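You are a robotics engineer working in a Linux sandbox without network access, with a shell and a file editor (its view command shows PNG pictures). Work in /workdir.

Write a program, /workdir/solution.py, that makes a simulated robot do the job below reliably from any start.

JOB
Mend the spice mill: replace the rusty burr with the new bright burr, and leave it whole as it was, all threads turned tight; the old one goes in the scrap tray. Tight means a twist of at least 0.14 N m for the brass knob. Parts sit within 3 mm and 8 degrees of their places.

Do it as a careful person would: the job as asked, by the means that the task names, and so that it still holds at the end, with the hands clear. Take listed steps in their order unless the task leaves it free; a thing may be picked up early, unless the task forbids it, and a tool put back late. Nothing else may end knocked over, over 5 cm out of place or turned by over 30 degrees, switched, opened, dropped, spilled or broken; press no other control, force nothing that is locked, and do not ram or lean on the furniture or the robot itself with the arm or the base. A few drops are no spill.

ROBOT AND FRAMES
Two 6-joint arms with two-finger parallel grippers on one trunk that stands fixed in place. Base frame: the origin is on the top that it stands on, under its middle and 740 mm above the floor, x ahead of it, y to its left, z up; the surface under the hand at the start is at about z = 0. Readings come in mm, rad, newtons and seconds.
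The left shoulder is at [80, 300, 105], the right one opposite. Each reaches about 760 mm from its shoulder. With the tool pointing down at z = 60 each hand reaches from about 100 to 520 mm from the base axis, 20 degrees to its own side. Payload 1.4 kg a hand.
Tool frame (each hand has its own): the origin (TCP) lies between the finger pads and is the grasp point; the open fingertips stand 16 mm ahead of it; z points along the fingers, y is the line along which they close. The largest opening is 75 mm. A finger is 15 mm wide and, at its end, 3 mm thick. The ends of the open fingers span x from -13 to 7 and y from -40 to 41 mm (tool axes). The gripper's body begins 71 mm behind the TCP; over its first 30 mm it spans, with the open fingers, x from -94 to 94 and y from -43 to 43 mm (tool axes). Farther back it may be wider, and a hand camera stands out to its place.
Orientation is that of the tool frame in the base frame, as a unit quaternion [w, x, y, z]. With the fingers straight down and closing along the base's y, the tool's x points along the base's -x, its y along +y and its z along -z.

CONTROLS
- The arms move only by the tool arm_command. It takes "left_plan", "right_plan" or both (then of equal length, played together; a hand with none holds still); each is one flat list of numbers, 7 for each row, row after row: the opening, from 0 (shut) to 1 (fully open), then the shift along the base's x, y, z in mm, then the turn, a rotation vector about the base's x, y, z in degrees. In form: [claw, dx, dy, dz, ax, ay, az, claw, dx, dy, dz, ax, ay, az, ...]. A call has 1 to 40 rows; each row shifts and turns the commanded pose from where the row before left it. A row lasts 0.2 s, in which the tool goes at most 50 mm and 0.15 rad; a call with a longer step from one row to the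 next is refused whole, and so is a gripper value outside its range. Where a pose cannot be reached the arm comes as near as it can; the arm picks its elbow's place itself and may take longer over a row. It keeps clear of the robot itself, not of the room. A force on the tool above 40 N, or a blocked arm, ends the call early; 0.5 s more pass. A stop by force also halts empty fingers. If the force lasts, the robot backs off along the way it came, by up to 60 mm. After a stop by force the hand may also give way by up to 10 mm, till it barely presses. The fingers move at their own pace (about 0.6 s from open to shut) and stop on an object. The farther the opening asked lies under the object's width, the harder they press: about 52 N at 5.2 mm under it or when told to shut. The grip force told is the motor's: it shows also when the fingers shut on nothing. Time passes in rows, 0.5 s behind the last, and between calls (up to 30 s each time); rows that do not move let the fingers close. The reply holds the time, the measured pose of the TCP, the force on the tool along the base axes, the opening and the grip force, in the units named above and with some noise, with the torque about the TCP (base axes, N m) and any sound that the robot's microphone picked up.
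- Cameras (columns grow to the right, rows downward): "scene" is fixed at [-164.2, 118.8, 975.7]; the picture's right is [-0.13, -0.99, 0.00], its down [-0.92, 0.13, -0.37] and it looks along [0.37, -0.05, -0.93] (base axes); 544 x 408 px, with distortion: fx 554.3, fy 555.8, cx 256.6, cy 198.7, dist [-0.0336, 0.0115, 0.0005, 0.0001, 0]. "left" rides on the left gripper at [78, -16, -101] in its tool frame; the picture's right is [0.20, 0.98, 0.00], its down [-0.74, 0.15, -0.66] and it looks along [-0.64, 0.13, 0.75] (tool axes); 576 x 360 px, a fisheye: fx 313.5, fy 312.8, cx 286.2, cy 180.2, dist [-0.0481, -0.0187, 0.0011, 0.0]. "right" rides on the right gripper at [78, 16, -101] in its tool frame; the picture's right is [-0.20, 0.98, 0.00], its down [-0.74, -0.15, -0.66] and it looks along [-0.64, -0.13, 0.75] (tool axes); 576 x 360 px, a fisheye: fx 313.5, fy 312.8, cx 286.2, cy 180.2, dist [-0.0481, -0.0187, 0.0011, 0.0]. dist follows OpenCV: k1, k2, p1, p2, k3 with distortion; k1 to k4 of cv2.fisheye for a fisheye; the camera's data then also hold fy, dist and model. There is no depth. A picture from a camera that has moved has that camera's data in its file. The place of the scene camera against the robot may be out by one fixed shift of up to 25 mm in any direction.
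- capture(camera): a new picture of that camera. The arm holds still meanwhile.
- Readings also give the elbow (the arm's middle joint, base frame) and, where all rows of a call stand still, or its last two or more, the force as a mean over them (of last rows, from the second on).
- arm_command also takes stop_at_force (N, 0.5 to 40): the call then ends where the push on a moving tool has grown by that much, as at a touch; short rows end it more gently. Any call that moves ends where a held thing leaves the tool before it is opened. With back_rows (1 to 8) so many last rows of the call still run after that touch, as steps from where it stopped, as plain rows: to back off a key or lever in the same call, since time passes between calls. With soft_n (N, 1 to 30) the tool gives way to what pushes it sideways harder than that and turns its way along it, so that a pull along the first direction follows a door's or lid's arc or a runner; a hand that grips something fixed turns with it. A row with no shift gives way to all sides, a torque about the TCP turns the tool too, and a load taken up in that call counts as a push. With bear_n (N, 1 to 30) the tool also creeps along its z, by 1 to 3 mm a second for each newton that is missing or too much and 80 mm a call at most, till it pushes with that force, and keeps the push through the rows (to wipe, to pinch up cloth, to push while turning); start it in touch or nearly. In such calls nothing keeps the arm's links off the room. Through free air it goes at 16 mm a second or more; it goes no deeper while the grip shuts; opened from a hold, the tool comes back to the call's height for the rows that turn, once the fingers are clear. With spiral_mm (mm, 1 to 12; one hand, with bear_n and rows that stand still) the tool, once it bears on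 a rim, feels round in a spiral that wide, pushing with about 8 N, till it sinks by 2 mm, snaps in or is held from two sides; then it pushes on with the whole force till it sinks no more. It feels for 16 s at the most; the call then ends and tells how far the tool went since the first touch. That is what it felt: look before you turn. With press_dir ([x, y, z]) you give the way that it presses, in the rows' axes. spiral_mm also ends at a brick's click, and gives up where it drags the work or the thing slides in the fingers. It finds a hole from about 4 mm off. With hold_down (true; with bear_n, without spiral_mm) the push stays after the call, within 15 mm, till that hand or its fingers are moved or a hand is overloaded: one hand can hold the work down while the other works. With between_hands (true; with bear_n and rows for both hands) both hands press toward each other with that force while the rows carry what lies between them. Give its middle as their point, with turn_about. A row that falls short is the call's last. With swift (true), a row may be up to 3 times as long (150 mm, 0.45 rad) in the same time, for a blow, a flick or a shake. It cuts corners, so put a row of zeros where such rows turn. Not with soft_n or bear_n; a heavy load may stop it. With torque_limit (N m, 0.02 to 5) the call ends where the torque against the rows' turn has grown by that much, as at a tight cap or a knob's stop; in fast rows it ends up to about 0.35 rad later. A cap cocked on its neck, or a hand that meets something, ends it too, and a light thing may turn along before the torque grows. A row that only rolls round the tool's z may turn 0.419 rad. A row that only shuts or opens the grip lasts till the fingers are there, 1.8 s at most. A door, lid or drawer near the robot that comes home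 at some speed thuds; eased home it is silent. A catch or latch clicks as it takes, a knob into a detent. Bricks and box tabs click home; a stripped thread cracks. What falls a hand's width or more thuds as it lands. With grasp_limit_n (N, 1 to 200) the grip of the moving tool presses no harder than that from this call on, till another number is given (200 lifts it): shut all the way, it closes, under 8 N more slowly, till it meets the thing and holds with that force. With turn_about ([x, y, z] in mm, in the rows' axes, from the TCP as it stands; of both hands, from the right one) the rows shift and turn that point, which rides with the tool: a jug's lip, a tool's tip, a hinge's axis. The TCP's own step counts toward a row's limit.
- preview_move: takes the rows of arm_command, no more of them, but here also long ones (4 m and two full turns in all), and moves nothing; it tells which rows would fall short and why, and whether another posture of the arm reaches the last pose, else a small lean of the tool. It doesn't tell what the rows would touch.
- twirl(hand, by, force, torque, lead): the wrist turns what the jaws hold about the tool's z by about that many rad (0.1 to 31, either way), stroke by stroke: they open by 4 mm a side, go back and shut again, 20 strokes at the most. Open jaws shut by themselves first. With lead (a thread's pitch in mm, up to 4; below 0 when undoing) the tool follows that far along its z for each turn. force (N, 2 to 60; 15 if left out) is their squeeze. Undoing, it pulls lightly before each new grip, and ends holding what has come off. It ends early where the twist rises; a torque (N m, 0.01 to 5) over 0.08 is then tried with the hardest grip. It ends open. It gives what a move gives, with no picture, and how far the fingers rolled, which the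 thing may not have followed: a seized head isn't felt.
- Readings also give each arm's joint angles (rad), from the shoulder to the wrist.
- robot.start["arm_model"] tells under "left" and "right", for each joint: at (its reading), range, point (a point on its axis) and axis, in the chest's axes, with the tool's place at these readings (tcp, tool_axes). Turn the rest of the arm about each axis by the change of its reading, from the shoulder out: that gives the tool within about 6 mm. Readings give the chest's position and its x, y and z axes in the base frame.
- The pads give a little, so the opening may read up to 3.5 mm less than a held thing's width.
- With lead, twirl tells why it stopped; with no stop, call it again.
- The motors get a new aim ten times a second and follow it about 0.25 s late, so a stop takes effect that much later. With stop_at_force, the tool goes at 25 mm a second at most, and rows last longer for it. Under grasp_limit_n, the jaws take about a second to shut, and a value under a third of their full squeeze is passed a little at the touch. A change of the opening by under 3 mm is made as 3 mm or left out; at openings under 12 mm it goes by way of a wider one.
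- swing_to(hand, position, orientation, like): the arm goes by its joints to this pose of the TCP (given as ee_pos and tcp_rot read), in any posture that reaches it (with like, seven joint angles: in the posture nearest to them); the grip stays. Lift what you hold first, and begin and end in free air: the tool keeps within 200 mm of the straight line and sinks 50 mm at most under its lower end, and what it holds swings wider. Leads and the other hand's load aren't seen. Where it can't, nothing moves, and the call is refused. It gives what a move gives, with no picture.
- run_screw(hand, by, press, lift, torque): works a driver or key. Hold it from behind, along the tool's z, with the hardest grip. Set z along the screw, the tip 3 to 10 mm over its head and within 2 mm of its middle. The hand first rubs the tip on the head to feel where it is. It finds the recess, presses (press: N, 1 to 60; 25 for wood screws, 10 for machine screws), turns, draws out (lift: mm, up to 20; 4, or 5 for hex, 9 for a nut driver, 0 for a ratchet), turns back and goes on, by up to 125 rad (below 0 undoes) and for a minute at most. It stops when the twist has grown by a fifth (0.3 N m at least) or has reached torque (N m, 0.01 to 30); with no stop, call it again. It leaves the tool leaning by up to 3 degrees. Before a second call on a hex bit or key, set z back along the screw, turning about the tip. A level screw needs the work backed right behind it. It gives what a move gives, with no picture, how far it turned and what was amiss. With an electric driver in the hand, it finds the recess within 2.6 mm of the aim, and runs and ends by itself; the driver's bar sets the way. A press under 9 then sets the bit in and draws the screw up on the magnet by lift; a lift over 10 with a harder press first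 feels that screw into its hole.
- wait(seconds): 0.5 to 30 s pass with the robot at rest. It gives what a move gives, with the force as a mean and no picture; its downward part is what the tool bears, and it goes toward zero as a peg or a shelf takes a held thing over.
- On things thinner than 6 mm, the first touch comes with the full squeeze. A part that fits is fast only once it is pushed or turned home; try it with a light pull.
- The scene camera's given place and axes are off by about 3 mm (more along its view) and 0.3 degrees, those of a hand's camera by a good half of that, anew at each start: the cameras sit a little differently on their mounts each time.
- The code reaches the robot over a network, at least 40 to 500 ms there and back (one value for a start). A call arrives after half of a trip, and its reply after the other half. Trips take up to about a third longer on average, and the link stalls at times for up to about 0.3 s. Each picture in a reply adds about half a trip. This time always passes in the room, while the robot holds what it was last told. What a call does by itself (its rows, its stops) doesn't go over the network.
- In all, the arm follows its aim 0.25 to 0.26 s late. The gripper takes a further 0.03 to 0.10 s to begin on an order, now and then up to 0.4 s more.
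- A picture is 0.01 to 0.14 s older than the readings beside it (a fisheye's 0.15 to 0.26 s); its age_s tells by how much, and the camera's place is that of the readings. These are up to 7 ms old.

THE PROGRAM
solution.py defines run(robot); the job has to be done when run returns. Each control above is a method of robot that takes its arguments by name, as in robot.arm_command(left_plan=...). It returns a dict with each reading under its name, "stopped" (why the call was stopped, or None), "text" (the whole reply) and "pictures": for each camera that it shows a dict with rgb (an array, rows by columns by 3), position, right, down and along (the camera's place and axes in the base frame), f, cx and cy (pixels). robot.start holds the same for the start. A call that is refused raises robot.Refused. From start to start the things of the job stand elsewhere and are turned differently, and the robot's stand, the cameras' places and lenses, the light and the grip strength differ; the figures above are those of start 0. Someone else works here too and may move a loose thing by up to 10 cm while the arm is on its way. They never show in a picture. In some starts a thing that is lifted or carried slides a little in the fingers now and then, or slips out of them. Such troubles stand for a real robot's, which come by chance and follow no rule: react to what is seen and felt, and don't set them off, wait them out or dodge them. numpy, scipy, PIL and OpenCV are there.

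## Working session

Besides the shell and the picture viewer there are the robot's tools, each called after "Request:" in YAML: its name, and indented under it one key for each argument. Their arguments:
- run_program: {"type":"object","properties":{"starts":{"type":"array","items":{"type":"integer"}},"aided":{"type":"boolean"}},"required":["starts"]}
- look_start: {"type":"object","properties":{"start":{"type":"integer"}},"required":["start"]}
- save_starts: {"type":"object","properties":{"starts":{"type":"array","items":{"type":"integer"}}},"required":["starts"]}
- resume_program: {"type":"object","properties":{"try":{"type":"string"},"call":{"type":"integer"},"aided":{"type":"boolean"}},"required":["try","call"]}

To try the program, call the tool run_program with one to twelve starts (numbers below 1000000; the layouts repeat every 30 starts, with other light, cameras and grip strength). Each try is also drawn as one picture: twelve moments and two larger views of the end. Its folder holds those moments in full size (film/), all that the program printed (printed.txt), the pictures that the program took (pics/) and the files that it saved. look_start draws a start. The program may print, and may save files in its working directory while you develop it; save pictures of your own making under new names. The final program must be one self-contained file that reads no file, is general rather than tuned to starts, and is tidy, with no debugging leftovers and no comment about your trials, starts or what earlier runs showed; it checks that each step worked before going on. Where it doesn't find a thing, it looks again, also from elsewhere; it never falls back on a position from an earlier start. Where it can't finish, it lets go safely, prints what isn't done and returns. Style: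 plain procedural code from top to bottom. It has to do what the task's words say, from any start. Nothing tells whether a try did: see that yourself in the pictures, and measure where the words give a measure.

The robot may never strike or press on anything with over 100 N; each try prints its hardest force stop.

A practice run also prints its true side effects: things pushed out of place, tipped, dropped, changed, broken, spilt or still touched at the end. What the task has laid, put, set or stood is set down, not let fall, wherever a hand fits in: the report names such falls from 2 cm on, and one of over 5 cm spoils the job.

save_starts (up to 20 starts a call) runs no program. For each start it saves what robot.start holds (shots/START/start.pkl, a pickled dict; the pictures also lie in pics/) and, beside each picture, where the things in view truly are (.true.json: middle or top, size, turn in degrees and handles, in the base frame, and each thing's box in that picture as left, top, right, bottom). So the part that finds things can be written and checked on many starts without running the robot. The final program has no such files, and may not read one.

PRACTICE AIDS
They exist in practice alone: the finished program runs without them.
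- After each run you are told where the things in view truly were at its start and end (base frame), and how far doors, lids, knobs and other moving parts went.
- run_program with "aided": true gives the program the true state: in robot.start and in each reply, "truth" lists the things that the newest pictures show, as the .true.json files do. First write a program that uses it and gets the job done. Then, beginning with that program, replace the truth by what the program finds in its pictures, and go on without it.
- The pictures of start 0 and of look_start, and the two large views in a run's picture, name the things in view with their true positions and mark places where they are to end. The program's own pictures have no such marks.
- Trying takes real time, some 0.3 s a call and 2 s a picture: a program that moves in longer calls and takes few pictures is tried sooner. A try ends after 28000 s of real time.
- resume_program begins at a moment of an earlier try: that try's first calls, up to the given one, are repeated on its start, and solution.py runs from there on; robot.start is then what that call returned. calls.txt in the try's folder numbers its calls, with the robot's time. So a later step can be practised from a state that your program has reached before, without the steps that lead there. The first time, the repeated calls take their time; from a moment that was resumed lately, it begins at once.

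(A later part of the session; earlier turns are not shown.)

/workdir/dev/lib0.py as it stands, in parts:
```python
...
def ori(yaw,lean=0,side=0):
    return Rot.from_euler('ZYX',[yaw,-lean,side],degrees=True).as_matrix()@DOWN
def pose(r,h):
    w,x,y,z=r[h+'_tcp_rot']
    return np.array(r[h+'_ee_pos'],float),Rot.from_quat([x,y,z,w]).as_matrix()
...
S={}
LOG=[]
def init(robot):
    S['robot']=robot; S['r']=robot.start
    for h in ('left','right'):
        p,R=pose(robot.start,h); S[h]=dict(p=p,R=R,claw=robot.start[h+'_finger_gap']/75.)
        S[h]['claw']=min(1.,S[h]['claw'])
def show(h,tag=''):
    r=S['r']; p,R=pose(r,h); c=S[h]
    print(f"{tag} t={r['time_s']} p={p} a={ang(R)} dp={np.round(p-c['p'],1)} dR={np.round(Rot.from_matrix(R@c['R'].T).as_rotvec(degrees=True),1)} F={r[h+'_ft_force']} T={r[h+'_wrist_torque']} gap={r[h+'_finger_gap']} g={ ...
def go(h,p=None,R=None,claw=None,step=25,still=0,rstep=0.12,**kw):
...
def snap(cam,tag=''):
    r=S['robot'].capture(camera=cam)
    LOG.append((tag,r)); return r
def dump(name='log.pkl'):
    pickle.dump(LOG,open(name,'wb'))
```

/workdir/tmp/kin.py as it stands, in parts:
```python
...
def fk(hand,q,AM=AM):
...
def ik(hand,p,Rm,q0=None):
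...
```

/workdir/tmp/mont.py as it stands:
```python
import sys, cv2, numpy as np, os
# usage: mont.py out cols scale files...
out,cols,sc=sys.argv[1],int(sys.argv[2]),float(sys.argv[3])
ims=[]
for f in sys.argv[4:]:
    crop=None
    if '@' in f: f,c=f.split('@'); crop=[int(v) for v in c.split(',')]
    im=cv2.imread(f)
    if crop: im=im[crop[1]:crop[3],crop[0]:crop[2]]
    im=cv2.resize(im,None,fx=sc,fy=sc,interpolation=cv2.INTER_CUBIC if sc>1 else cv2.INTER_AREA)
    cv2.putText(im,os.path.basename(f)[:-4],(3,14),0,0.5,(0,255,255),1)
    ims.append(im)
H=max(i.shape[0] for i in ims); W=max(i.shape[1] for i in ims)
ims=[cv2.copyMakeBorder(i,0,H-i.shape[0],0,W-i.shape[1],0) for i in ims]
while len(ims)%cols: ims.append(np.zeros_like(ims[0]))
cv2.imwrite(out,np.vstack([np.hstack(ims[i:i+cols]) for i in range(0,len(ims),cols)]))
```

Request:
run_program:
  starts: [4]

```text
start 4: the program ran to its end; ended at 117 s after 109 calls; force stops 0; side effects: none; picture: runs/005_start4/film.png
truly, at the start (base frame, mm): bright burr middle [207.0, 135.0, 36.0], turned -97.0 degrees; mill crank middle [235.0, -5.0, 123.0], turned -90.0 degrees; brass knob middle [235.0, 30.0, 124.0], turned -90.0 degrees; rusty burr middle [235.0, 30.0, 78.0], turned -90.0 degrees; scrap tray top [185.0, -91.0, 4.0], turned -140.0 degrees; mill leaflet middle [562.0, 23.0, 133.0], turned -78.0 degrees; scrap tray middle [185.0, -91.0, 13.0], turned -140.0 degrees
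truly, at the end (base frame, mm): bright burr middle [207.0, 135.0, 36.0], turned -97.0 degrees; mill crank middle [235.0, -5.0, 123.0], turned -90.0 degrees; brass knob middle [235.0, 30.0, 124.0], turned -90.0 degrees; rusty burr middle [235.0, 30.0, 78.0], turned -90.0 degrees; scrap tray top [185.0, -91.0, 4.0], turned -140.0 degrees; scrap tray middle [185.0, -91.0, 13.0], turned -140.0 degrees; mill leaflet middle [562.0, 23.0, 133.0], turned -78.0 degrees
time_s: 116.9
left_ee_pos: [230.2, 118.9, 198.8]
left_tcp_rot: [0.156, 0.416, 0.893, -0.073]
left_ft_force: [0.1, 0.4, 0.1]
left_wrist_torque: [-0.04, 0.03, -0.01]
left_finger_gap: 75.0
left_grip_force: 0.1
left_joint angles: [0.813, -0.199, 0.0, 1.703, 1.292, 1.552, -0.056]
left_elbow: [38.0, 323.0, 364.1]
right_ee_pos: [398.9, -293.6, 121.1]
right_tcp_rot: [-0.01, 0.003, 1.0, 0.007]
right_ft_force: [-1.2, -0.3, 0.2]
right_wrist_torque: [-0.02, 0.01, 0.01]
right_finger_gap: 75.0
right_grip_force: 0.2
right_joint angles: [0.01, 0.454, 0.0, 1.286, 1.421, 1.557, 0.014]
right_elbow: [196.2, -299.1, 342.1]
chest position: [0.0, 0.0, 104.7]
chest axes: [[1.0, 0.0, 0.0], [0.0, 1.0, 0.0], [0.0, 0.0, 1.0]]
left hand would fall short: row 1 (row 1: joint 4 at its end (1 is at the shoulder); short by 142.0 mm and 0.0 rad; no clear posture reaches the last pose from here; it does with the tool turned by [-0.401, -0.332, 0.0] rad about the base axes)
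```

```bash
cd /workdir && cat > tmp/an2.py <<'E'
import sys; sys.path.insert(0,'tmp'); sys.path.insert(0,'dev')
from kin import *
from lib0 import pose
import matplotlib; matplotlib.use('Agg'); import matplotlib.pyplot as plt
am,L=pickle.load(open('runs/005_start4/log.pkl','rb'))
h='left'; idx=[0,1,3,4,5,6]
rows=[]
for tag,p,R,r in L:
    q=np.array(r[h+'_joint angles']); pm,Rm=pose(r,h)
    pf,Rf,_=fk(h,q)
    qc,e=ik(h,p,R,q); qm,e=ik(h,pm,Rm,q)
    rows.append((tag,qc[idx],qm[idx],q[idx]))
    if tag not in('tan','rad','z'): print(tag,np.round(pm-p,1),'fk-meas',np.round(pf-pm,1),np.round((qm-qc)[idx]*1000),r[h+'_ft_force'])
fig,ax=plt.subplots(6,1,figsize=(12,10))
for j in range(6):
    ax[j].plot([r[1][j] for r in rows],'.-'); ax[j].plot([r[2][j] for r in rows],'.-')
    a=np.array([r[1][j] for r in rows[1:]]); ax[j].set_ylim(a.min()-.05,a.max()+.05); ax[j].grid()
plt.tight_layout(); plt.savefig('tmp/m.png',dpi=100)
E
python3 tmp/an2.py
```

```text
Traceback (most recent call last):
  File "/workdir/tmp/an2.py", line 4, in <module>
    import matplotlib; matplotlib.use('Agg'); import matplotlib.pyplot as plt
    ^^^^^^^^^^^^^^^^^
ModuleNotFoundError: No module named 'matplotlib'
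```

```bash
cd /workdir && pip list 2>/dev/null | head -40; sed -i '/matplotlib/d; /^fig,ax/,$d' tmp/an2.py && cat >> tmp/an2.py <<'E'
for i,r in enumerate(rows):
    if r[0] in('tan','rad','z') and i%2==0: print(r[0],np.round((r[1]-rows[1][1])*1000).astype(int),np.round((r[2]-r[1])*1000).astype(int))
E
python3 tmp/an2.py
```

```text
start [0. 0. 0.] fk-meas [-0.2  0.  -0.3] [0. 0. 0. 0. 0. 0.] [0.3, 0.5, -0.6]
arrive [-3.1  1.6 -4.6] fk-meas [-0.2 -0.5  0.2] [ -6.  -4.  20.  -1. -19. -12.] [1.8, -0.7, 0.7]
pre [-2.9  2.6 -1.7] fk-meas [-0.3 -0.1  0.5] [ -5.   3.   2.  16. -17. -26.] [2.7, -1.1, 3.8]
dither [-0.3 -0.3 -1.6] fk-meas [-0.2  0.3  0. ] [3. 6. 1. 2. 3. 2.] [0.9, -0.1, 0.8]
pre [-1.9  1.8 -4. ] fk-meas [-0.2 -0.4  0. ] [ 11. -19.  32. -19.  25.  36.] [-2.4, 1.6, -4.4]
dither [-0.4 -1.6 -1.9] fk-meas [-0.  0.  0.] [ 7.  9. -0. -0.  4.  6.] [-0.7, -1.8, -0.4]
pre [-2.6  0.4 -0.3] fk-meas [-0.  -0.3  0.3] [ -0.  13. -12.  22. -16. -23.] [2.8, -1.3, 3.0]
dither [-1.2 -0.4 -2.4] fk-meas [ 0.  -0.1 -0.2] [5. 6. 3. 2. 3. 8.] [-0.3, 1.1, -2.0]
pre [ 1.6  0.3 -3.1] fk-meas [-0.1  0.  -0.4] [  5.  -7.  20. -20.  23.  31.] [-2.3, 1.7, -3.9]
dither [ 0.1 -1.  -1.5] fk-meas [0.2 0.  0.1] [ 2.  4.  3. -4.  1.  3.] [-1.4, 1.5, -0.9]
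wait [ 0.2 -1.2 -1.2] fk-meas [ 0.1  0.2 -0.2] [ 3.  5.  1. -3.  1.  3.] [-0.4, 0.7, -2.0]
swing [ 0.2 -1.1 -1.2] fk-meas [-0.   0.3  0.3] [ 2.  5.  1. -3.  1.  3.] [0.1, 0.4, 0.1]
tan [0 0 0 0 0 0] [ -6  -3  19   0 -14  -8]
tan [-34   3  -2   0 -12 -32] [ 7 -5 21  0 -5 19]
tan [-68   6  -5   1 -23 -64] [ 10 -10  23   0   8  21]
tan [-102   11   -9    2  -35  -96] [  8 -13  27  -1  12  21]
tan [-119   14  -11    2  -40 -112] [  8 -16  28  -1  13  18]
tan [-85   8  -7   1 -29 -80] [ -9 -11  24  -2   3 -11]
tan [-51   4  -3   1 -18 -48] [-12  -7  19   0 -10 -16]
tan [-17   1  -1   0  -6 -16] [-10  -3  15   0 -16 -15]
tan [17 -1  1  0  6 16] [-13  -1  12   1 -16 -16]
tan [52 -2  1  0 18 49] [-10  -1  13   0 -15 -15]
tan [86 -2  1  0 29 81] [ -7   0  11   0 -15 -12]
tan [121   0   0   0  41 113] [-11  -1  11   1 -16 -15]
tan [104  -1   1   0  35  97] [ 2 -1 11  0 -8  2]
tan [69 -2  1  0 24 65] [ 8  0 10  1  3 20]
tan [34 -1  1  0 12 32] [14 -1 11 -1 12 23]
tan [0 0 0 0 0 0] [12 -2 11  0 18 23]
rad [ 1  7 -6 -2  0  1] [ 9 -9 17  1 15 16]
rad [  2  22 -17  -5   1   1] [ 6 -8 18  4 14 14]
rad [  3  36 -29  -7   1   2] [ 6 -8 17  7 15 14]
rad [  4  51 -41 -10   1   3] [ 5 -9 17 10 14 13]
rad [  3  44 -35  -9   1   3] [ 6 -3 11  8 15 14]
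rad [  2  29 -23  -6   1   2] [ 7 11 -1  6 15 15]
rad [  1  14 -11  -3   0   1] [  6  18 -12   2  14  13]
rad [0 0 0 0 0 0] [  7  21 -19   1  14  15]
rad [ -1 -14  11   3   0  -1] [  8  16 -15  -3  14  14]
rad [ -2 -29  22   7  -1  -2] [  9  13 -12  -6  16  15]
rad [ -3 -43  33  11  -1  -3] [  8  15 -17 -10  16  14]
rad [ -4 -50  38  13  -1  -4] [  8  14 -17 -12  15  14]
rad [ -3 -36  27   9  -1  -3] [ 7  1 -7 -7 14 12]
rad [ -2 -22  17   5  -1  -2] [ 6 -8  3 -3 14 13]
rad [-1 -7  6  2  0 -1] [ 4 -7 14  1 13 10]
z [0 0 0 0 0 0] [  3 -10  19   1  12   9]
z [  0   5 -20  16   0   0] [  5  -9  21 -14  13  12]
z [  0  10 -41  31   0   0] [  6 -10  19 -15  13  10]
z [  0  15 -62  47   0   0] [  5  -9  17 -12  12  10]
z [  0  18 -73  55   0   0] [  3  -8  15 -11  11   8]
z [  0  12 -52  39   0   0] [ 5 -3 -6  5 11  8]
z [  0   7 -31  23   0   0] [  3   1 -21  20  12   9]
z [  0   2 -10   8   0   0] [  4   6 -20  23  13  10]
z [ 0 -2 10 -8  0  0] [  5  10 -17  20  13  10]
z [  0  -7  30 -23   0   0] [  4  16 -18  20  14  11]
z [  0 -11  50 -39   0   0] [  3  11 -10  18  11  10]
z [  0 -15  69 -54   0   0] [  4  16 -17  19  12  11]
z [  0 -13  60 -47   0   0] [ 3 12 -5  8 10  9]
z [  0  -9  40 -31   0   0] [ 5  8 14 -7 10  9]
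z [  0  -5  20 -16   0   0] [  6   4  20 -12  14  11]
z [0 0 0 0 0 0] [  6   1  13 -14  12  11]
```

```bash
cd /workdir && cat > dev/ex3.py <<'E'
def truth(r,name):
    for cam in r['truth'] if isinstance(r['truth'],list) else sum(r['truth'].values(),[]):
        if cam['name']==name and 'centre' in cam: return cam
def run(robot):
    init(robot)
    print(type(robot.start['truth']))
    m=np.array(truth(robot.start,'brass knob')['centre'])
    for h,by in (('left',300),('right',-300)):
        p0,R0=S[h]['p'].copy(),S[h]['R'].copy()
        az=np.degrees(np.arctan2(m[1]-by,m[0]-60))
        go(h,(280,by*.8,170),ori(az/2,15))
        for dyaw,back,z,lean in [(0,110,170,10),(0,60,170,5),(0,20,172,5),(35,40,180,10),(-35,40,180,10),(-35,80,170,25),(35,80,170,25),(0,110,130,30),(0,130,90,45),(0,130,170,30),(0,30,200,20),(0,110,170,10)]:
            a=np.radians(az+dyaw)
            go(h,(m[0]-back*np.cos(a),m[1]-back*np.sin(a),z),ori(az+dyaw,lean),still=1); show(h); snap(h,h)
        go(h,(280,by*.8,170),ori(az/2,15)); go(h,p0,R0)
    pickle.dump((robot.start,LOG),open('log.pkl','wb'))
E
cat dev/lib0.py dev/ex3.py > solution.py
```

```text
(no output)
```

Request:
run_program:
  starts: [4,20,16]
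  aided: true

```text
start 4: the program ran to its end; ended at 62 s after 54 calls; force stops 0; side effects: none; picture: runs/006_start4/film.png
truly, at the start (base frame, mm): bright burr middle [207.0, 135.0, 36.0], turned -97.0 degrees; mill crank middle [235.0, -5.0, 123.0], turned -90.0 degrees; brass knob middle [235.0, 30.0, 124.0], turned -90.0 degrees; rusty burr middle [235.0, 30.0, 78.0], turned -90.0 degrees; scrap tray top [185.0, -91.0, 4.0], turned -140.0 degrees; mill leaflet middle [562.0, 23.0, 133.0], turned -78.0 degrees; scrap tray middle [185.0, -91.0, 13.0], turned -140.0 degrees
truly, at the end (base frame, mm): bright burr middle [207.0, 135.0, 36.0], turned -97.0 degrees; mill crank middle [235.0, -5.0, 123.0], turned -90.0 degrees; brass knob middle [235.0, 30.0, 124.0], turned -90.0 degrees; rusty burr middle [235.0, 30.0, 78.0], turned -90.0 degrees; scrap tray top [185.0, -91.0, 4.0], turned -140.0 degrees; mill leaflet middle [562.0, 23.0, 133.0], turned -78.0 degrees; scrap tray middle [185.0, -91.0, 13.0], turned -140.0 degrees
.002, 0.0, 1.546, 1.522, 1.562, -0.009] stop=None
 t=34.7 p=[182.5 -69.5 167.4] a=[62.9 10.2  0.5] dp=[-1.  -2.3 -2.6] dR=[0.4 0.3 1. ] F=[-0.4, -2.6, -3.2] T=[0.04, 0.02, 0.09] gap=75.0 g=0.1 q=[1.077, -0.026, 0.0, 1.667, 1.323, 1.559, -0.021] stop=None
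 t=36.4 p=[207.  -23.7 170.4] a=[62.6  6.   0.6] dp=[ 0.1 -0.7  0.4] dR=[1.2 0.1 0.6] F=[-2.0, -6.2, -3.9] T=[0.05, 0.0, 0.07] gap=75.0 g=0.0 q=[1.077, 0.25, 0.0, 1.349, 1.438, 1.557, -0.016] stop=None
 t=37.8 p=[225.   11.  171.9] a=[62.6  5.8  0.8] dp=[-0.6 -1.3 -0.1] dR=[1.1 0.3 0.6] F=[-3.3, -6.4, -4.3] T=[0.07, -0.02, 0.02] gap=75.0 g=0.0 q=[1.079, 0.428, 0.0, 1.101, 1.513, 1.557, -0.014] stop=None
 t=40.0 p=[238.8  -9.5 174.8] a=[96.2  8.3  0.4] dp=[-1.1  0.2 -5.2] dR=[-1.7  0.2 -0.8] F=[2.6, 5.5, 4.3] T=[-0.1, -0.03, -0.11] gap=75.0 g=0.1 q=[1.051, 0.326, 0.0, 1.227, 1.475, 1.48, -0.623] stop=None
 t=43.4 p=[202.2  17.1 173.5] a=[28.   9.5  0.3] dp=[ 2.8  5.3 -6.5] dR=[0.1 0.6 1. ] F=[3.4, 3.5, 1.9] T=[0.09, 0.04, 0.07] gap=75.0 g=0.0 q=[1.121, 0.33, 0.0, 1.229, 1.447, 1.663, 0.625] stop=None
 t=45.0 p=[161.9  -5.7 168.8] a=[28.3 23.3 -0.6] dp=[-1.9  0.7 -1.2] dR=[-1.3  1.3  0.9] F=[1.5, 3.3, 1.9] T=[-0.05, 0.09, 0.08] gap=75.0 g=0.0 q=[1.3, 0.019, 0.0, 1.63, 1.211, 1.868, 0.766] stop=None
 t=48.3 p=[242.5 -51.3 168.5] a=[96.2 24.7 -0.7] dp=[-2.3 -1.9 -1.5] dR=[-0.3 -0.7 -1.1] F=[-3.5, -1.9, -3.0] T=[-0.04, -0.06, -0.11] gap=75.0 g=0.0 q=[0.873, -0.023, 0.0, 1.676, 1.173, 1.274, -0.756] stop=None
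 t=50.5 p=[182.5 -67.2 130.7] a=[63.2 29.2  0.2] dp=[-1.  -0.   0.7] dR=[-0.6  0.5  1.3] F=[1.8, 2.4, 2.7] T=[-0.04, 0.07, 0.06] gap=75.0 g=0.1 q=[1.079, -0.339, 0.0, 2.119, 0.852, 1.553, -0.023] stop=None
 t=52.2 p=[173.  -84.7  89. ] a=[63.  43.9 -0.8] dp=[-1.1  0.2 -1. ] dR=[-1.2  0.   0.4] F=[-1.0, 2.1, 1.6] T=[-0.11, 0.06, 0.03] gap=75.0 g=0.0 q=[1.094, -0.667, 0.0, 2.557, 0.485, 1.581, -0.002] stop=None
 t=54.0 p=[173.5 -84.9 166.9] a=[62.4 30.7  0.4] dp=[-0.6 -0.  -3.1] dR=[ 0.8 -0.1  0.5] F=[-0.7, -2.2, -3.9] T=[0.05, 0.0, 0.06] gap=75.0 g=0.0 q=[1.077, -0.424, 0.0, 2.033, 0.997, 1.559, -0.01] stop=None
 t=56.1 p=[221.2   3.7 198.9] a=[62.5 20.9  0.4] dp=[ 0.3  0.2 -1.1] dR=[ 0.9 -0.1  0.6] F=[-1.7, -4.2, -4.5] T=[0.07, -0.01, 0.05] gap=75.0 g=0.0 q=[1.079, 0.147, 0.0, 1.37, 1.264, 1.559, -0.01] stop=None
 t=57.9 p=[184.7 -60.  170.1] a=[62.3 10.4  0.7] dp=[1.2 7.2 0.1] dR=[0.6 0.5 0.4] F=[2.6, 3.9, 1.5] T=[0.06, 0.02, 0.05] gap=75.0 g=0.0 q=[1.084, 0.007, 0.0, 1.621, 1.33, 1.557, -0.005] stop=None

start 20: the program ran to its end; ended at 71 s after 54 calls; force stops 0; side effects: none; picture: runs/006_start20/film.png
truly, at the start (base frame, mm): bright burr middle [312.0, 240.0, 36.0], turned 52.0 degrees; mill crank middle [185.0, -55.0, 123.0], turned -90.0 degrees; brass knob middle [185.0, -20.0, 124.0], turned -90.0 degrees; rusty burr middle [185.0, -20.0, 78.0], turned -90.0 degrees; scrap tray top [196.0, -136.0, 4.0], turned 9.0 degrees; mill leaflet middle [496.0, -75.0, 133.0], turned -84.0 degrees; scrap tray middle [196.0, -136.0, 13.0], turned 9.0 degrees
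truly, at the end (base frame, mm): bright burr middle [312.0, 240.0, 36.0], turned 52.0 degrees; mill crank middle [185.0, -55.0, 123.0], turned -90.0 degrees; brass knob middle [185.0, -20.0, 124.0], turned -90.0 degrees; rusty burr middle [185.0, -20.0, 78.0], turned -90.0 degrees; scrap tray top [196.0, -136.0, 4.0], turned 9.0 degrees; mill leaflet middle [496.0, -75.0, 133.0], turned -84.0 degrees; scrap tray middle [196.0, -136.0, 13.0], turned 9.0 degrees
 1.576, -0.002] stop=None
 t=40.6 p=[ 138.1 -124.   166.2] a=[66.7 10.1  0.5] dp=[-2.1 -3.6 -3.8] dR=[0.3 0.4 0.8] F=[-0.1, -2.9, -2.7] T=[0.06, 0.05, 0.05] gap=75.0 g=0.0 q=[1.147, -0.281, 0.0, 1.885, 1.361, 1.559, -0.017] stop=None
 t=42.4 p=[159.4 -76.4 167.6] a=[66.5  5.3  0.4] dp=[-1.1 -1.6 -2.4] dR=[0.4 0.2 0.6] F=[-1.1, -4.0, -3.0] T=[0.02, 0.05, 0.08] gap=75.0 g=0.2 q=[1.15, -0.009, 0.0, 1.655, 1.405, 1.564, -0.012] stop=None
 t=44.2 p=[174.9 -40.  170.8] a=[66.6  5.5  0.4] dp=[-1.9 -1.7 -1.2] dR=[0.6 0.2 0.7] F=[-1.5, -4.2, -2.7] T=[0.05, -0.02, 0.05] gap=75.0 g=0.0 q=[1.152, 0.141, 0.0, 1.478, 1.426, 1.564, -0.009] stop=None
 t=46.8 p=[192.2 -57.4 177.4] a=[99.9  9.1  0.3] dp=[-0.4  1.9 -2.6] dR=[-1.   0.1 -1. ] F=[1.0, 3.5, 2.4] T=[-0.01, 0.01, -0.11] gap=75.0 g=0.1 q=[1.108, 0.058, 0.0, 1.541, 1.421, 1.475, -0.63] stop=None
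 t=50.3 p=[153.1 -36.7 177.3] a=[31.9  9.7  0.5] dp=[ 2.4  3.9 -2.7] dR=[0.2 0.5 1. ] F=[1.5, 1.8, 0.8] T=[0.09, 0.02, 0.07] gap=75.0 g=0.1 q=[1.196, 0.052, 0.0, 1.546, 1.403, 1.665, 0.63] stop=None
 t=52.3 p=[114.9 -62.  169.7] a=[32.1 23.8 -0.3] dp=[-1.5 -0.9 -0.3] dR=[-0.8  0.9  1.1] F=[0.0, 2.1, 3.2] T=[-0.05, 0.02, 0.07] gap=75.0 g=0.0 q=[1.431, -0.232, 0.0, 1.848, 1.251, 1.887, 0.827] stop=None
 t=55.9 p=[ 199.5 -100.8  165.4] a=[99.7 24.7 -0. ] dp=[-0.7 -2.3 -4.6] dR=[-0.3 -0.1 -1.2] F=[-3.1, 0.0, -3.4] T=[-0.02, -0.04, -0.07] gap=75.0 g=0.0 q=[0.867, -0.255, 0.0, 1.885, 1.222, 1.246, -0.824] stop=None
 t=58.5 p=[ 139.2 -121.4  132.3] a=[67.1 29.8  0.1] dp=[-1.  -1.   2.3] dR=[-0.1  0.2  1.2] F=[2.1, 0.8, 1.8] T=[-0.07, 0.02, 0.08] gap=75.0 g=0.1 q=[1.147, -0.623, 0.0, 2.262, 0.983, 1.557, -0.023] stop=None
 t=60.3 p=[ 136.5 -127.7  119.2] a=[66.4 34.8  0.2] dp=[ 4.5 11.  29.2] dR=[-9.3  4.3  0.6] F=[1.3, -0.3, 1.8] T=[-0.07, 0.0, 0.06] gap=75.0 g=0.0 q=[1.147, -0.75, 0.0, 2.388, 0.901, 1.56, -0.01] stop=None
 t=62.4 p=[ 138.  -126.3  192.8] a=[66.4 20.6  0.1] dp=[ 6.  12.4 22.8] dR=[-8.5  3.9  0.5] F=[0.2, -1.9, -3.1] T=[0.05, -0.02, 0.03] gap=75.0 g=0.0 q=[1.147, -0.428, 0.0, 1.881, 1.326, 1.566, -0.01] stop=None
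 t=64.7 p=[174.6 -42.5 219.2] a=[66.3 12.1  0.1] dp=[ 1.8  4.9 19.2] dR=[-7.2  3.2  0.4] F=[-2.5, -3.2, -5.1] T=[0.03, 0.0, 0.03] gap=75.0 g=0.0 q=[1.152, 0.08, 0.0, 1.344, 1.506, 1.569, -0.005] stop=None
 t=66.3 p=[168.8 -55.9 210.6] a=[66.4  9.  -0. ] dp=[28.6 64.5 40.6] dR=[-0.9  0.4  0.5] F=[1.3, 4.6, 3.0] T=[0.09, -0.01, 0.07] gap=75.0 g=0.1 q=[1.152, 0.061, 0.0, 1.401, 1.522, 1.571, -0.005] stop=None

start 16: the program ran to its end; ended at 73 s after 54 calls; force stops 0; side effects: none; picture: runs/006_start16/film.png
truly, at the start (base frame, mm): bright burr middle [337.0, 192.0, 36.0], turned -127.0 degrees; mill crank middle [235.0, -5.0, 123.0], turned -90.0 degrees; brass knob middle [235.0, 30.0, 124.0], turned -90.0 degrees; rusty burr middle [235.0, 30.0, 78.0], turned -90.0 degrees; scrap tray top [279.0, -93.0, 4.0], turned 117.0 degrees; scrap tray middle [279.0, -93.0, 13.0], turned 117.0 degrees; mill leaflet middle [518.0, -6.0, 133.0], turned -94.0 degrees
truly, at the end (base frame, mm): bright burr middle [337.0, 192.0, 36.0], turned -127.0 degrees; mill crank middle [235.0, -5.0, 123.0], turned -90.0 degrees; brass knob middle [235.0, 30.0, 124.0], turned -90.0 degrees; rusty burr middle [235.0, 30.0, 78.0], turned -90.0 degrees; scrap tray top [279.0, -93.0, 4.0], turned 117.0 degrees; scrap tray middle [279.0, -93.0, 13.0], turned 117.0 degrees; mill leaflet middle [518.0, -6.0, 133.0], turned -94.0 degrees
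 0.0, 1.541, 1.524, 1.567, -0.002] stop=None
 t=40.1 p=[182.6 -68.8 168.6] a=[62.7 10.3  0.7] dp=[-0.9 -1.6 -1.4] dR=[0.6 0.5 0.8] F=[-1.1, -2.4, -3.3] T=[0.04, 0.01, 0.09] gap=75.0 g=0.1 q=[1.077, -0.024, 0.0, 1.662, 1.325, 1.557, -0.016] stop=None
 t=42.4 p=[205.7 -24.2 168.3] a=[62.7  5.7  0.6] dp=[-1.2 -1.2 -1.7] dR=[0.9 0.2 0.7] F=[-1.3, -5.6, -3.6] T=[0.07, 0.04, 0.06] gap=75.0 g=0.0 q=[1.08, 0.248, 0.0, 1.361, 1.433, 1.559, -0.012] stop=None
 t=44.2 p=[224.8  12.1 172.3] a=[62.6  5.8  0.7] dp=[-0.8 -0.2  0.3] dR=[1.  0.2 0.6] F=[-2.2, -6.1, -4.9] T=[0.09, 0.04, 0.05] gap=75.0 g=0.0 q=[1.082, 0.431, 0.0, 1.094, 1.515, 1.56, -0.01] stop=None
 t=46.9 p=[239.9  -9.5 174.9] a=[96.1  8.5  0.4] dp=[-0.   0.2 -5.1] dR=[-1.6  0.2 -0.9] F=[2.7, 5.7, 3.6] T=[-0.12, -0.04, -0.07] gap=75.0 g=0.0 q=[1.045, 0.328, 0.0, 1.223, 1.473, 1.477, -0.627] stop=None
 t=50.7 p=[200.8  16.8 174.8] a=[27.8  9.6  0.5] dp=[ 1.4  5.  -5.2] dR=[0.2 0.6 0.9] F=[0.8, 3.2, 0.3] T=[0.06, 0.0, 0.06] gap=75.0 g=0.0 q=[1.122, 0.325, 0.0, 1.23, 1.447, 1.665, 0.63] stop=None
 t=52.8 p=[161.2  -5.5 167.9] a=[28.2 23.3 -0.4] dp=[-2.6  0.9 -2.1] dR=[-1.1  1.3  1. ] F=[1.6, 3.7, 2.7] T=[-0.05, 0.1, 0.1] gap=75.0 g=0.1 q=[1.302, 0.017, 0.0, 1.635, 1.206, 1.866, 0.768] stop=None
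 t=56.3 p=[244.1 -50.7 167.8] a=[96.3 24.7 -0.8] dp=[-0.7 -1.3 -2.2] dR=[-0.2 -0.8 -1.1] F=[-2.6, -1.7, -2.0] T=[-0.01, -0.08, -0.08] gap=75.0 g=0.0 q=[0.869, -0.021, 0.0, 1.679, 1.166, 1.272, -0.759] stop=None
 t=58.9 p=[184.2 -67.7 130.4] a=[63.  29.3  0.6] dp=[ 0.7 -0.5  0.4] dR=[-0.4  0.8  1.2] F=[3.2, 2.1, 2.3] T=[-0.09, 0.05, 0.06] gap=75.0 g=0.0 q=[1.07, -0.339, 0.0, 2.121, 0.85, 1.546, -0.026] stop=None
 t=61.0 p=[173.  -85.6  89.3] a=[62.7 44.  -0.1] dp=[-1.1 -0.7 -0.7] dR=[-1.   0.4  0.6] F=[2.4, 1.8, 1.5] T=[-0.06, 0.03, 0.07] gap=75.0 g=0.0 q=[1.082, -0.672, 0.0, 2.557, 0.49, 1.564, -0.009] stop=None
 t=63.3 p=[174.6 -84.7 166.8] a=[62.8 30.8 -0.1] dp=[ 0.5  0.2 -3.2] dR=[ 0.7 -0.4  0.7] F=[-0.8, -2.7, -2.8] T=[0.07, -0.02, 0.05] gap=75.0 g=0.1 q=[1.08, -0.424, 0.0, 2.035, 0.993, 1.566, -0.012] stop=None
 t=65.7 p=[220.2   3.1 199.7] a=[62.8 20.9 -0.1] dp=[-0.7 -0.4 -0.3] dR=[ 0.8 -0.5  0.7] F=[-2.1, -4.9, -4.5] T=[0.07, -0.03, 0.04] gap=75.0 g=0.0 q=[1.086, 0.14, 0.0, 1.375, 1.262, 1.569, -0.01] stop=None
 t=67.9 p=[186.  -62.8 168.4] a=[62.8 10.3 -0.1] dp=[ 2.5  4.4 -1.6] dR=[ 0.2 -0.2  0.7] F=[2.7, 3.1, 2.8] T=[0.05, -0.02, 0.06] gap=75.0 g=0.1 q=[1.084, 0.002, 0.0, 1.635, 1.325, 1.569, -0.012] stop=None
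```

```bash
cd /workdir && ls runs/006_start16/pics | tr '\n' ' '; python3 tmp/mont.py tmp/m.png 3 0.9 $(ls runs/006_start16/pics/*_right.png | tail -12)
```

```text
000_left.json 000_left.png 000_right.json 000_right.png 000_scene.json 000_scene.png 003_left.json 003_left.png 006_left.json 006_left.png 008_left.json 008_left.png 010_left.json 010_left.png 013_left.json 013_left.png 015_left.json 015_left.png 018_left.json 018_left.png 020_left.json 020_left.png 022_left.json 022_left.png 025_left.json 025_left.png 027_left.json 027_left.png 029_left.json 029_left.png 036_right.json 036_right.png 038_right.json 038_right.png 040_right.json 040_right.png 043_right.json 043_right.png 045_right.json 045_right.png 048_right.json 048_right.png 050_right.json 050_right.png 053_right.json 053_right.png 055_right.json 055_right.png 057_right.json 057_right.png 060_right.json 060_right.png 062_right.json 062_right.png 
```

View /workdir/tmp/m.png

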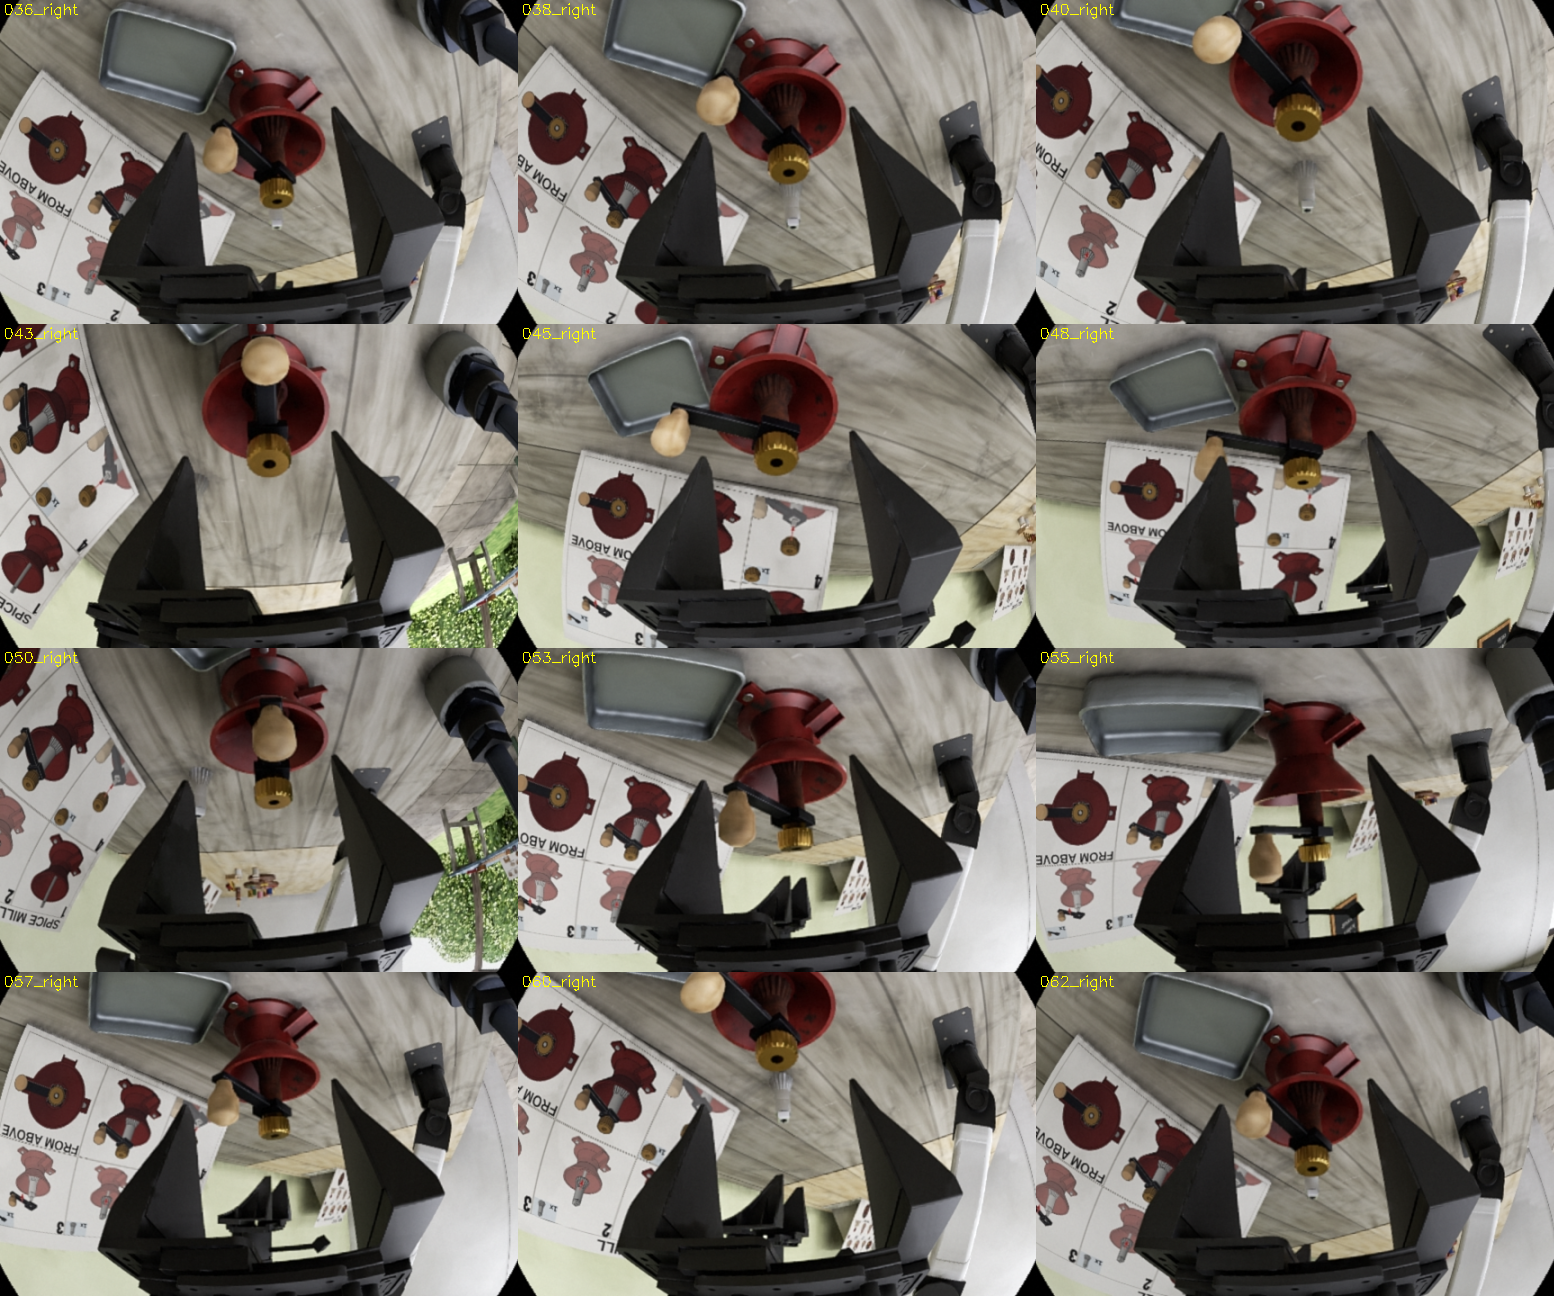

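```bash
cd /workdir && cat > tmp/zoom.py <<'E'
import sys, cv2, numpy as np
# zoom.py out scale gamma file@x0,y0,x1,y1 ...
out,sc,g=sys.argv[1],int(sys.argv[2]),float(sys.argv[3]); ims=[]
for f in sys.argv[4:]:
    f,c=f.split('@'); x0,y0,x1,y1=[int(v) for v in c.split(',')]
    im=cv2.imread(f)[y0:y1,x0:x1]; im=(255*(im/255.)**g).astype(np.uint8)
    im=cv2.resize(im,None,fx=sc,fy=sc,interpolation=cv2.INTER_CUBIC)
    for x in range((x0+19)//20*20,x1,20): cv2.line(im,(int((x-x0+.5)*sc),0),(int((x-x0+.5)*sc),8),(0,255,255)); cv2.putText(im,str(x),(int((x-x0)*sc)-10,20),0,0.4,(0,255,255))
    for y in range((y0+19)//20*20,y1,20): cv2.line(im,(0,int((y-y0+.5)*sc)),(8,int((y-y0+.5)*sc)),(0,255,255)); cv2.putText(im,str(y),(9,int((y-y0+.5)*sc)+4),0,0.4,(0,255,255))
    ims.append(im)
H=max(i.shape[0] for i in ims)
cv2.imwrite(out,np.hstack([cv2.copyMakeBorder(i,0,H-i.shape[0],0,4,0) for i in ims]))
E
P=runs/006_start16/pics; python3 tmp/zoom.py tmp/m.png 4 0.6 $P/055_right.png@220,45,390,275 $P/048_right.png@175,0,375,190
```

```text
(no output)
```

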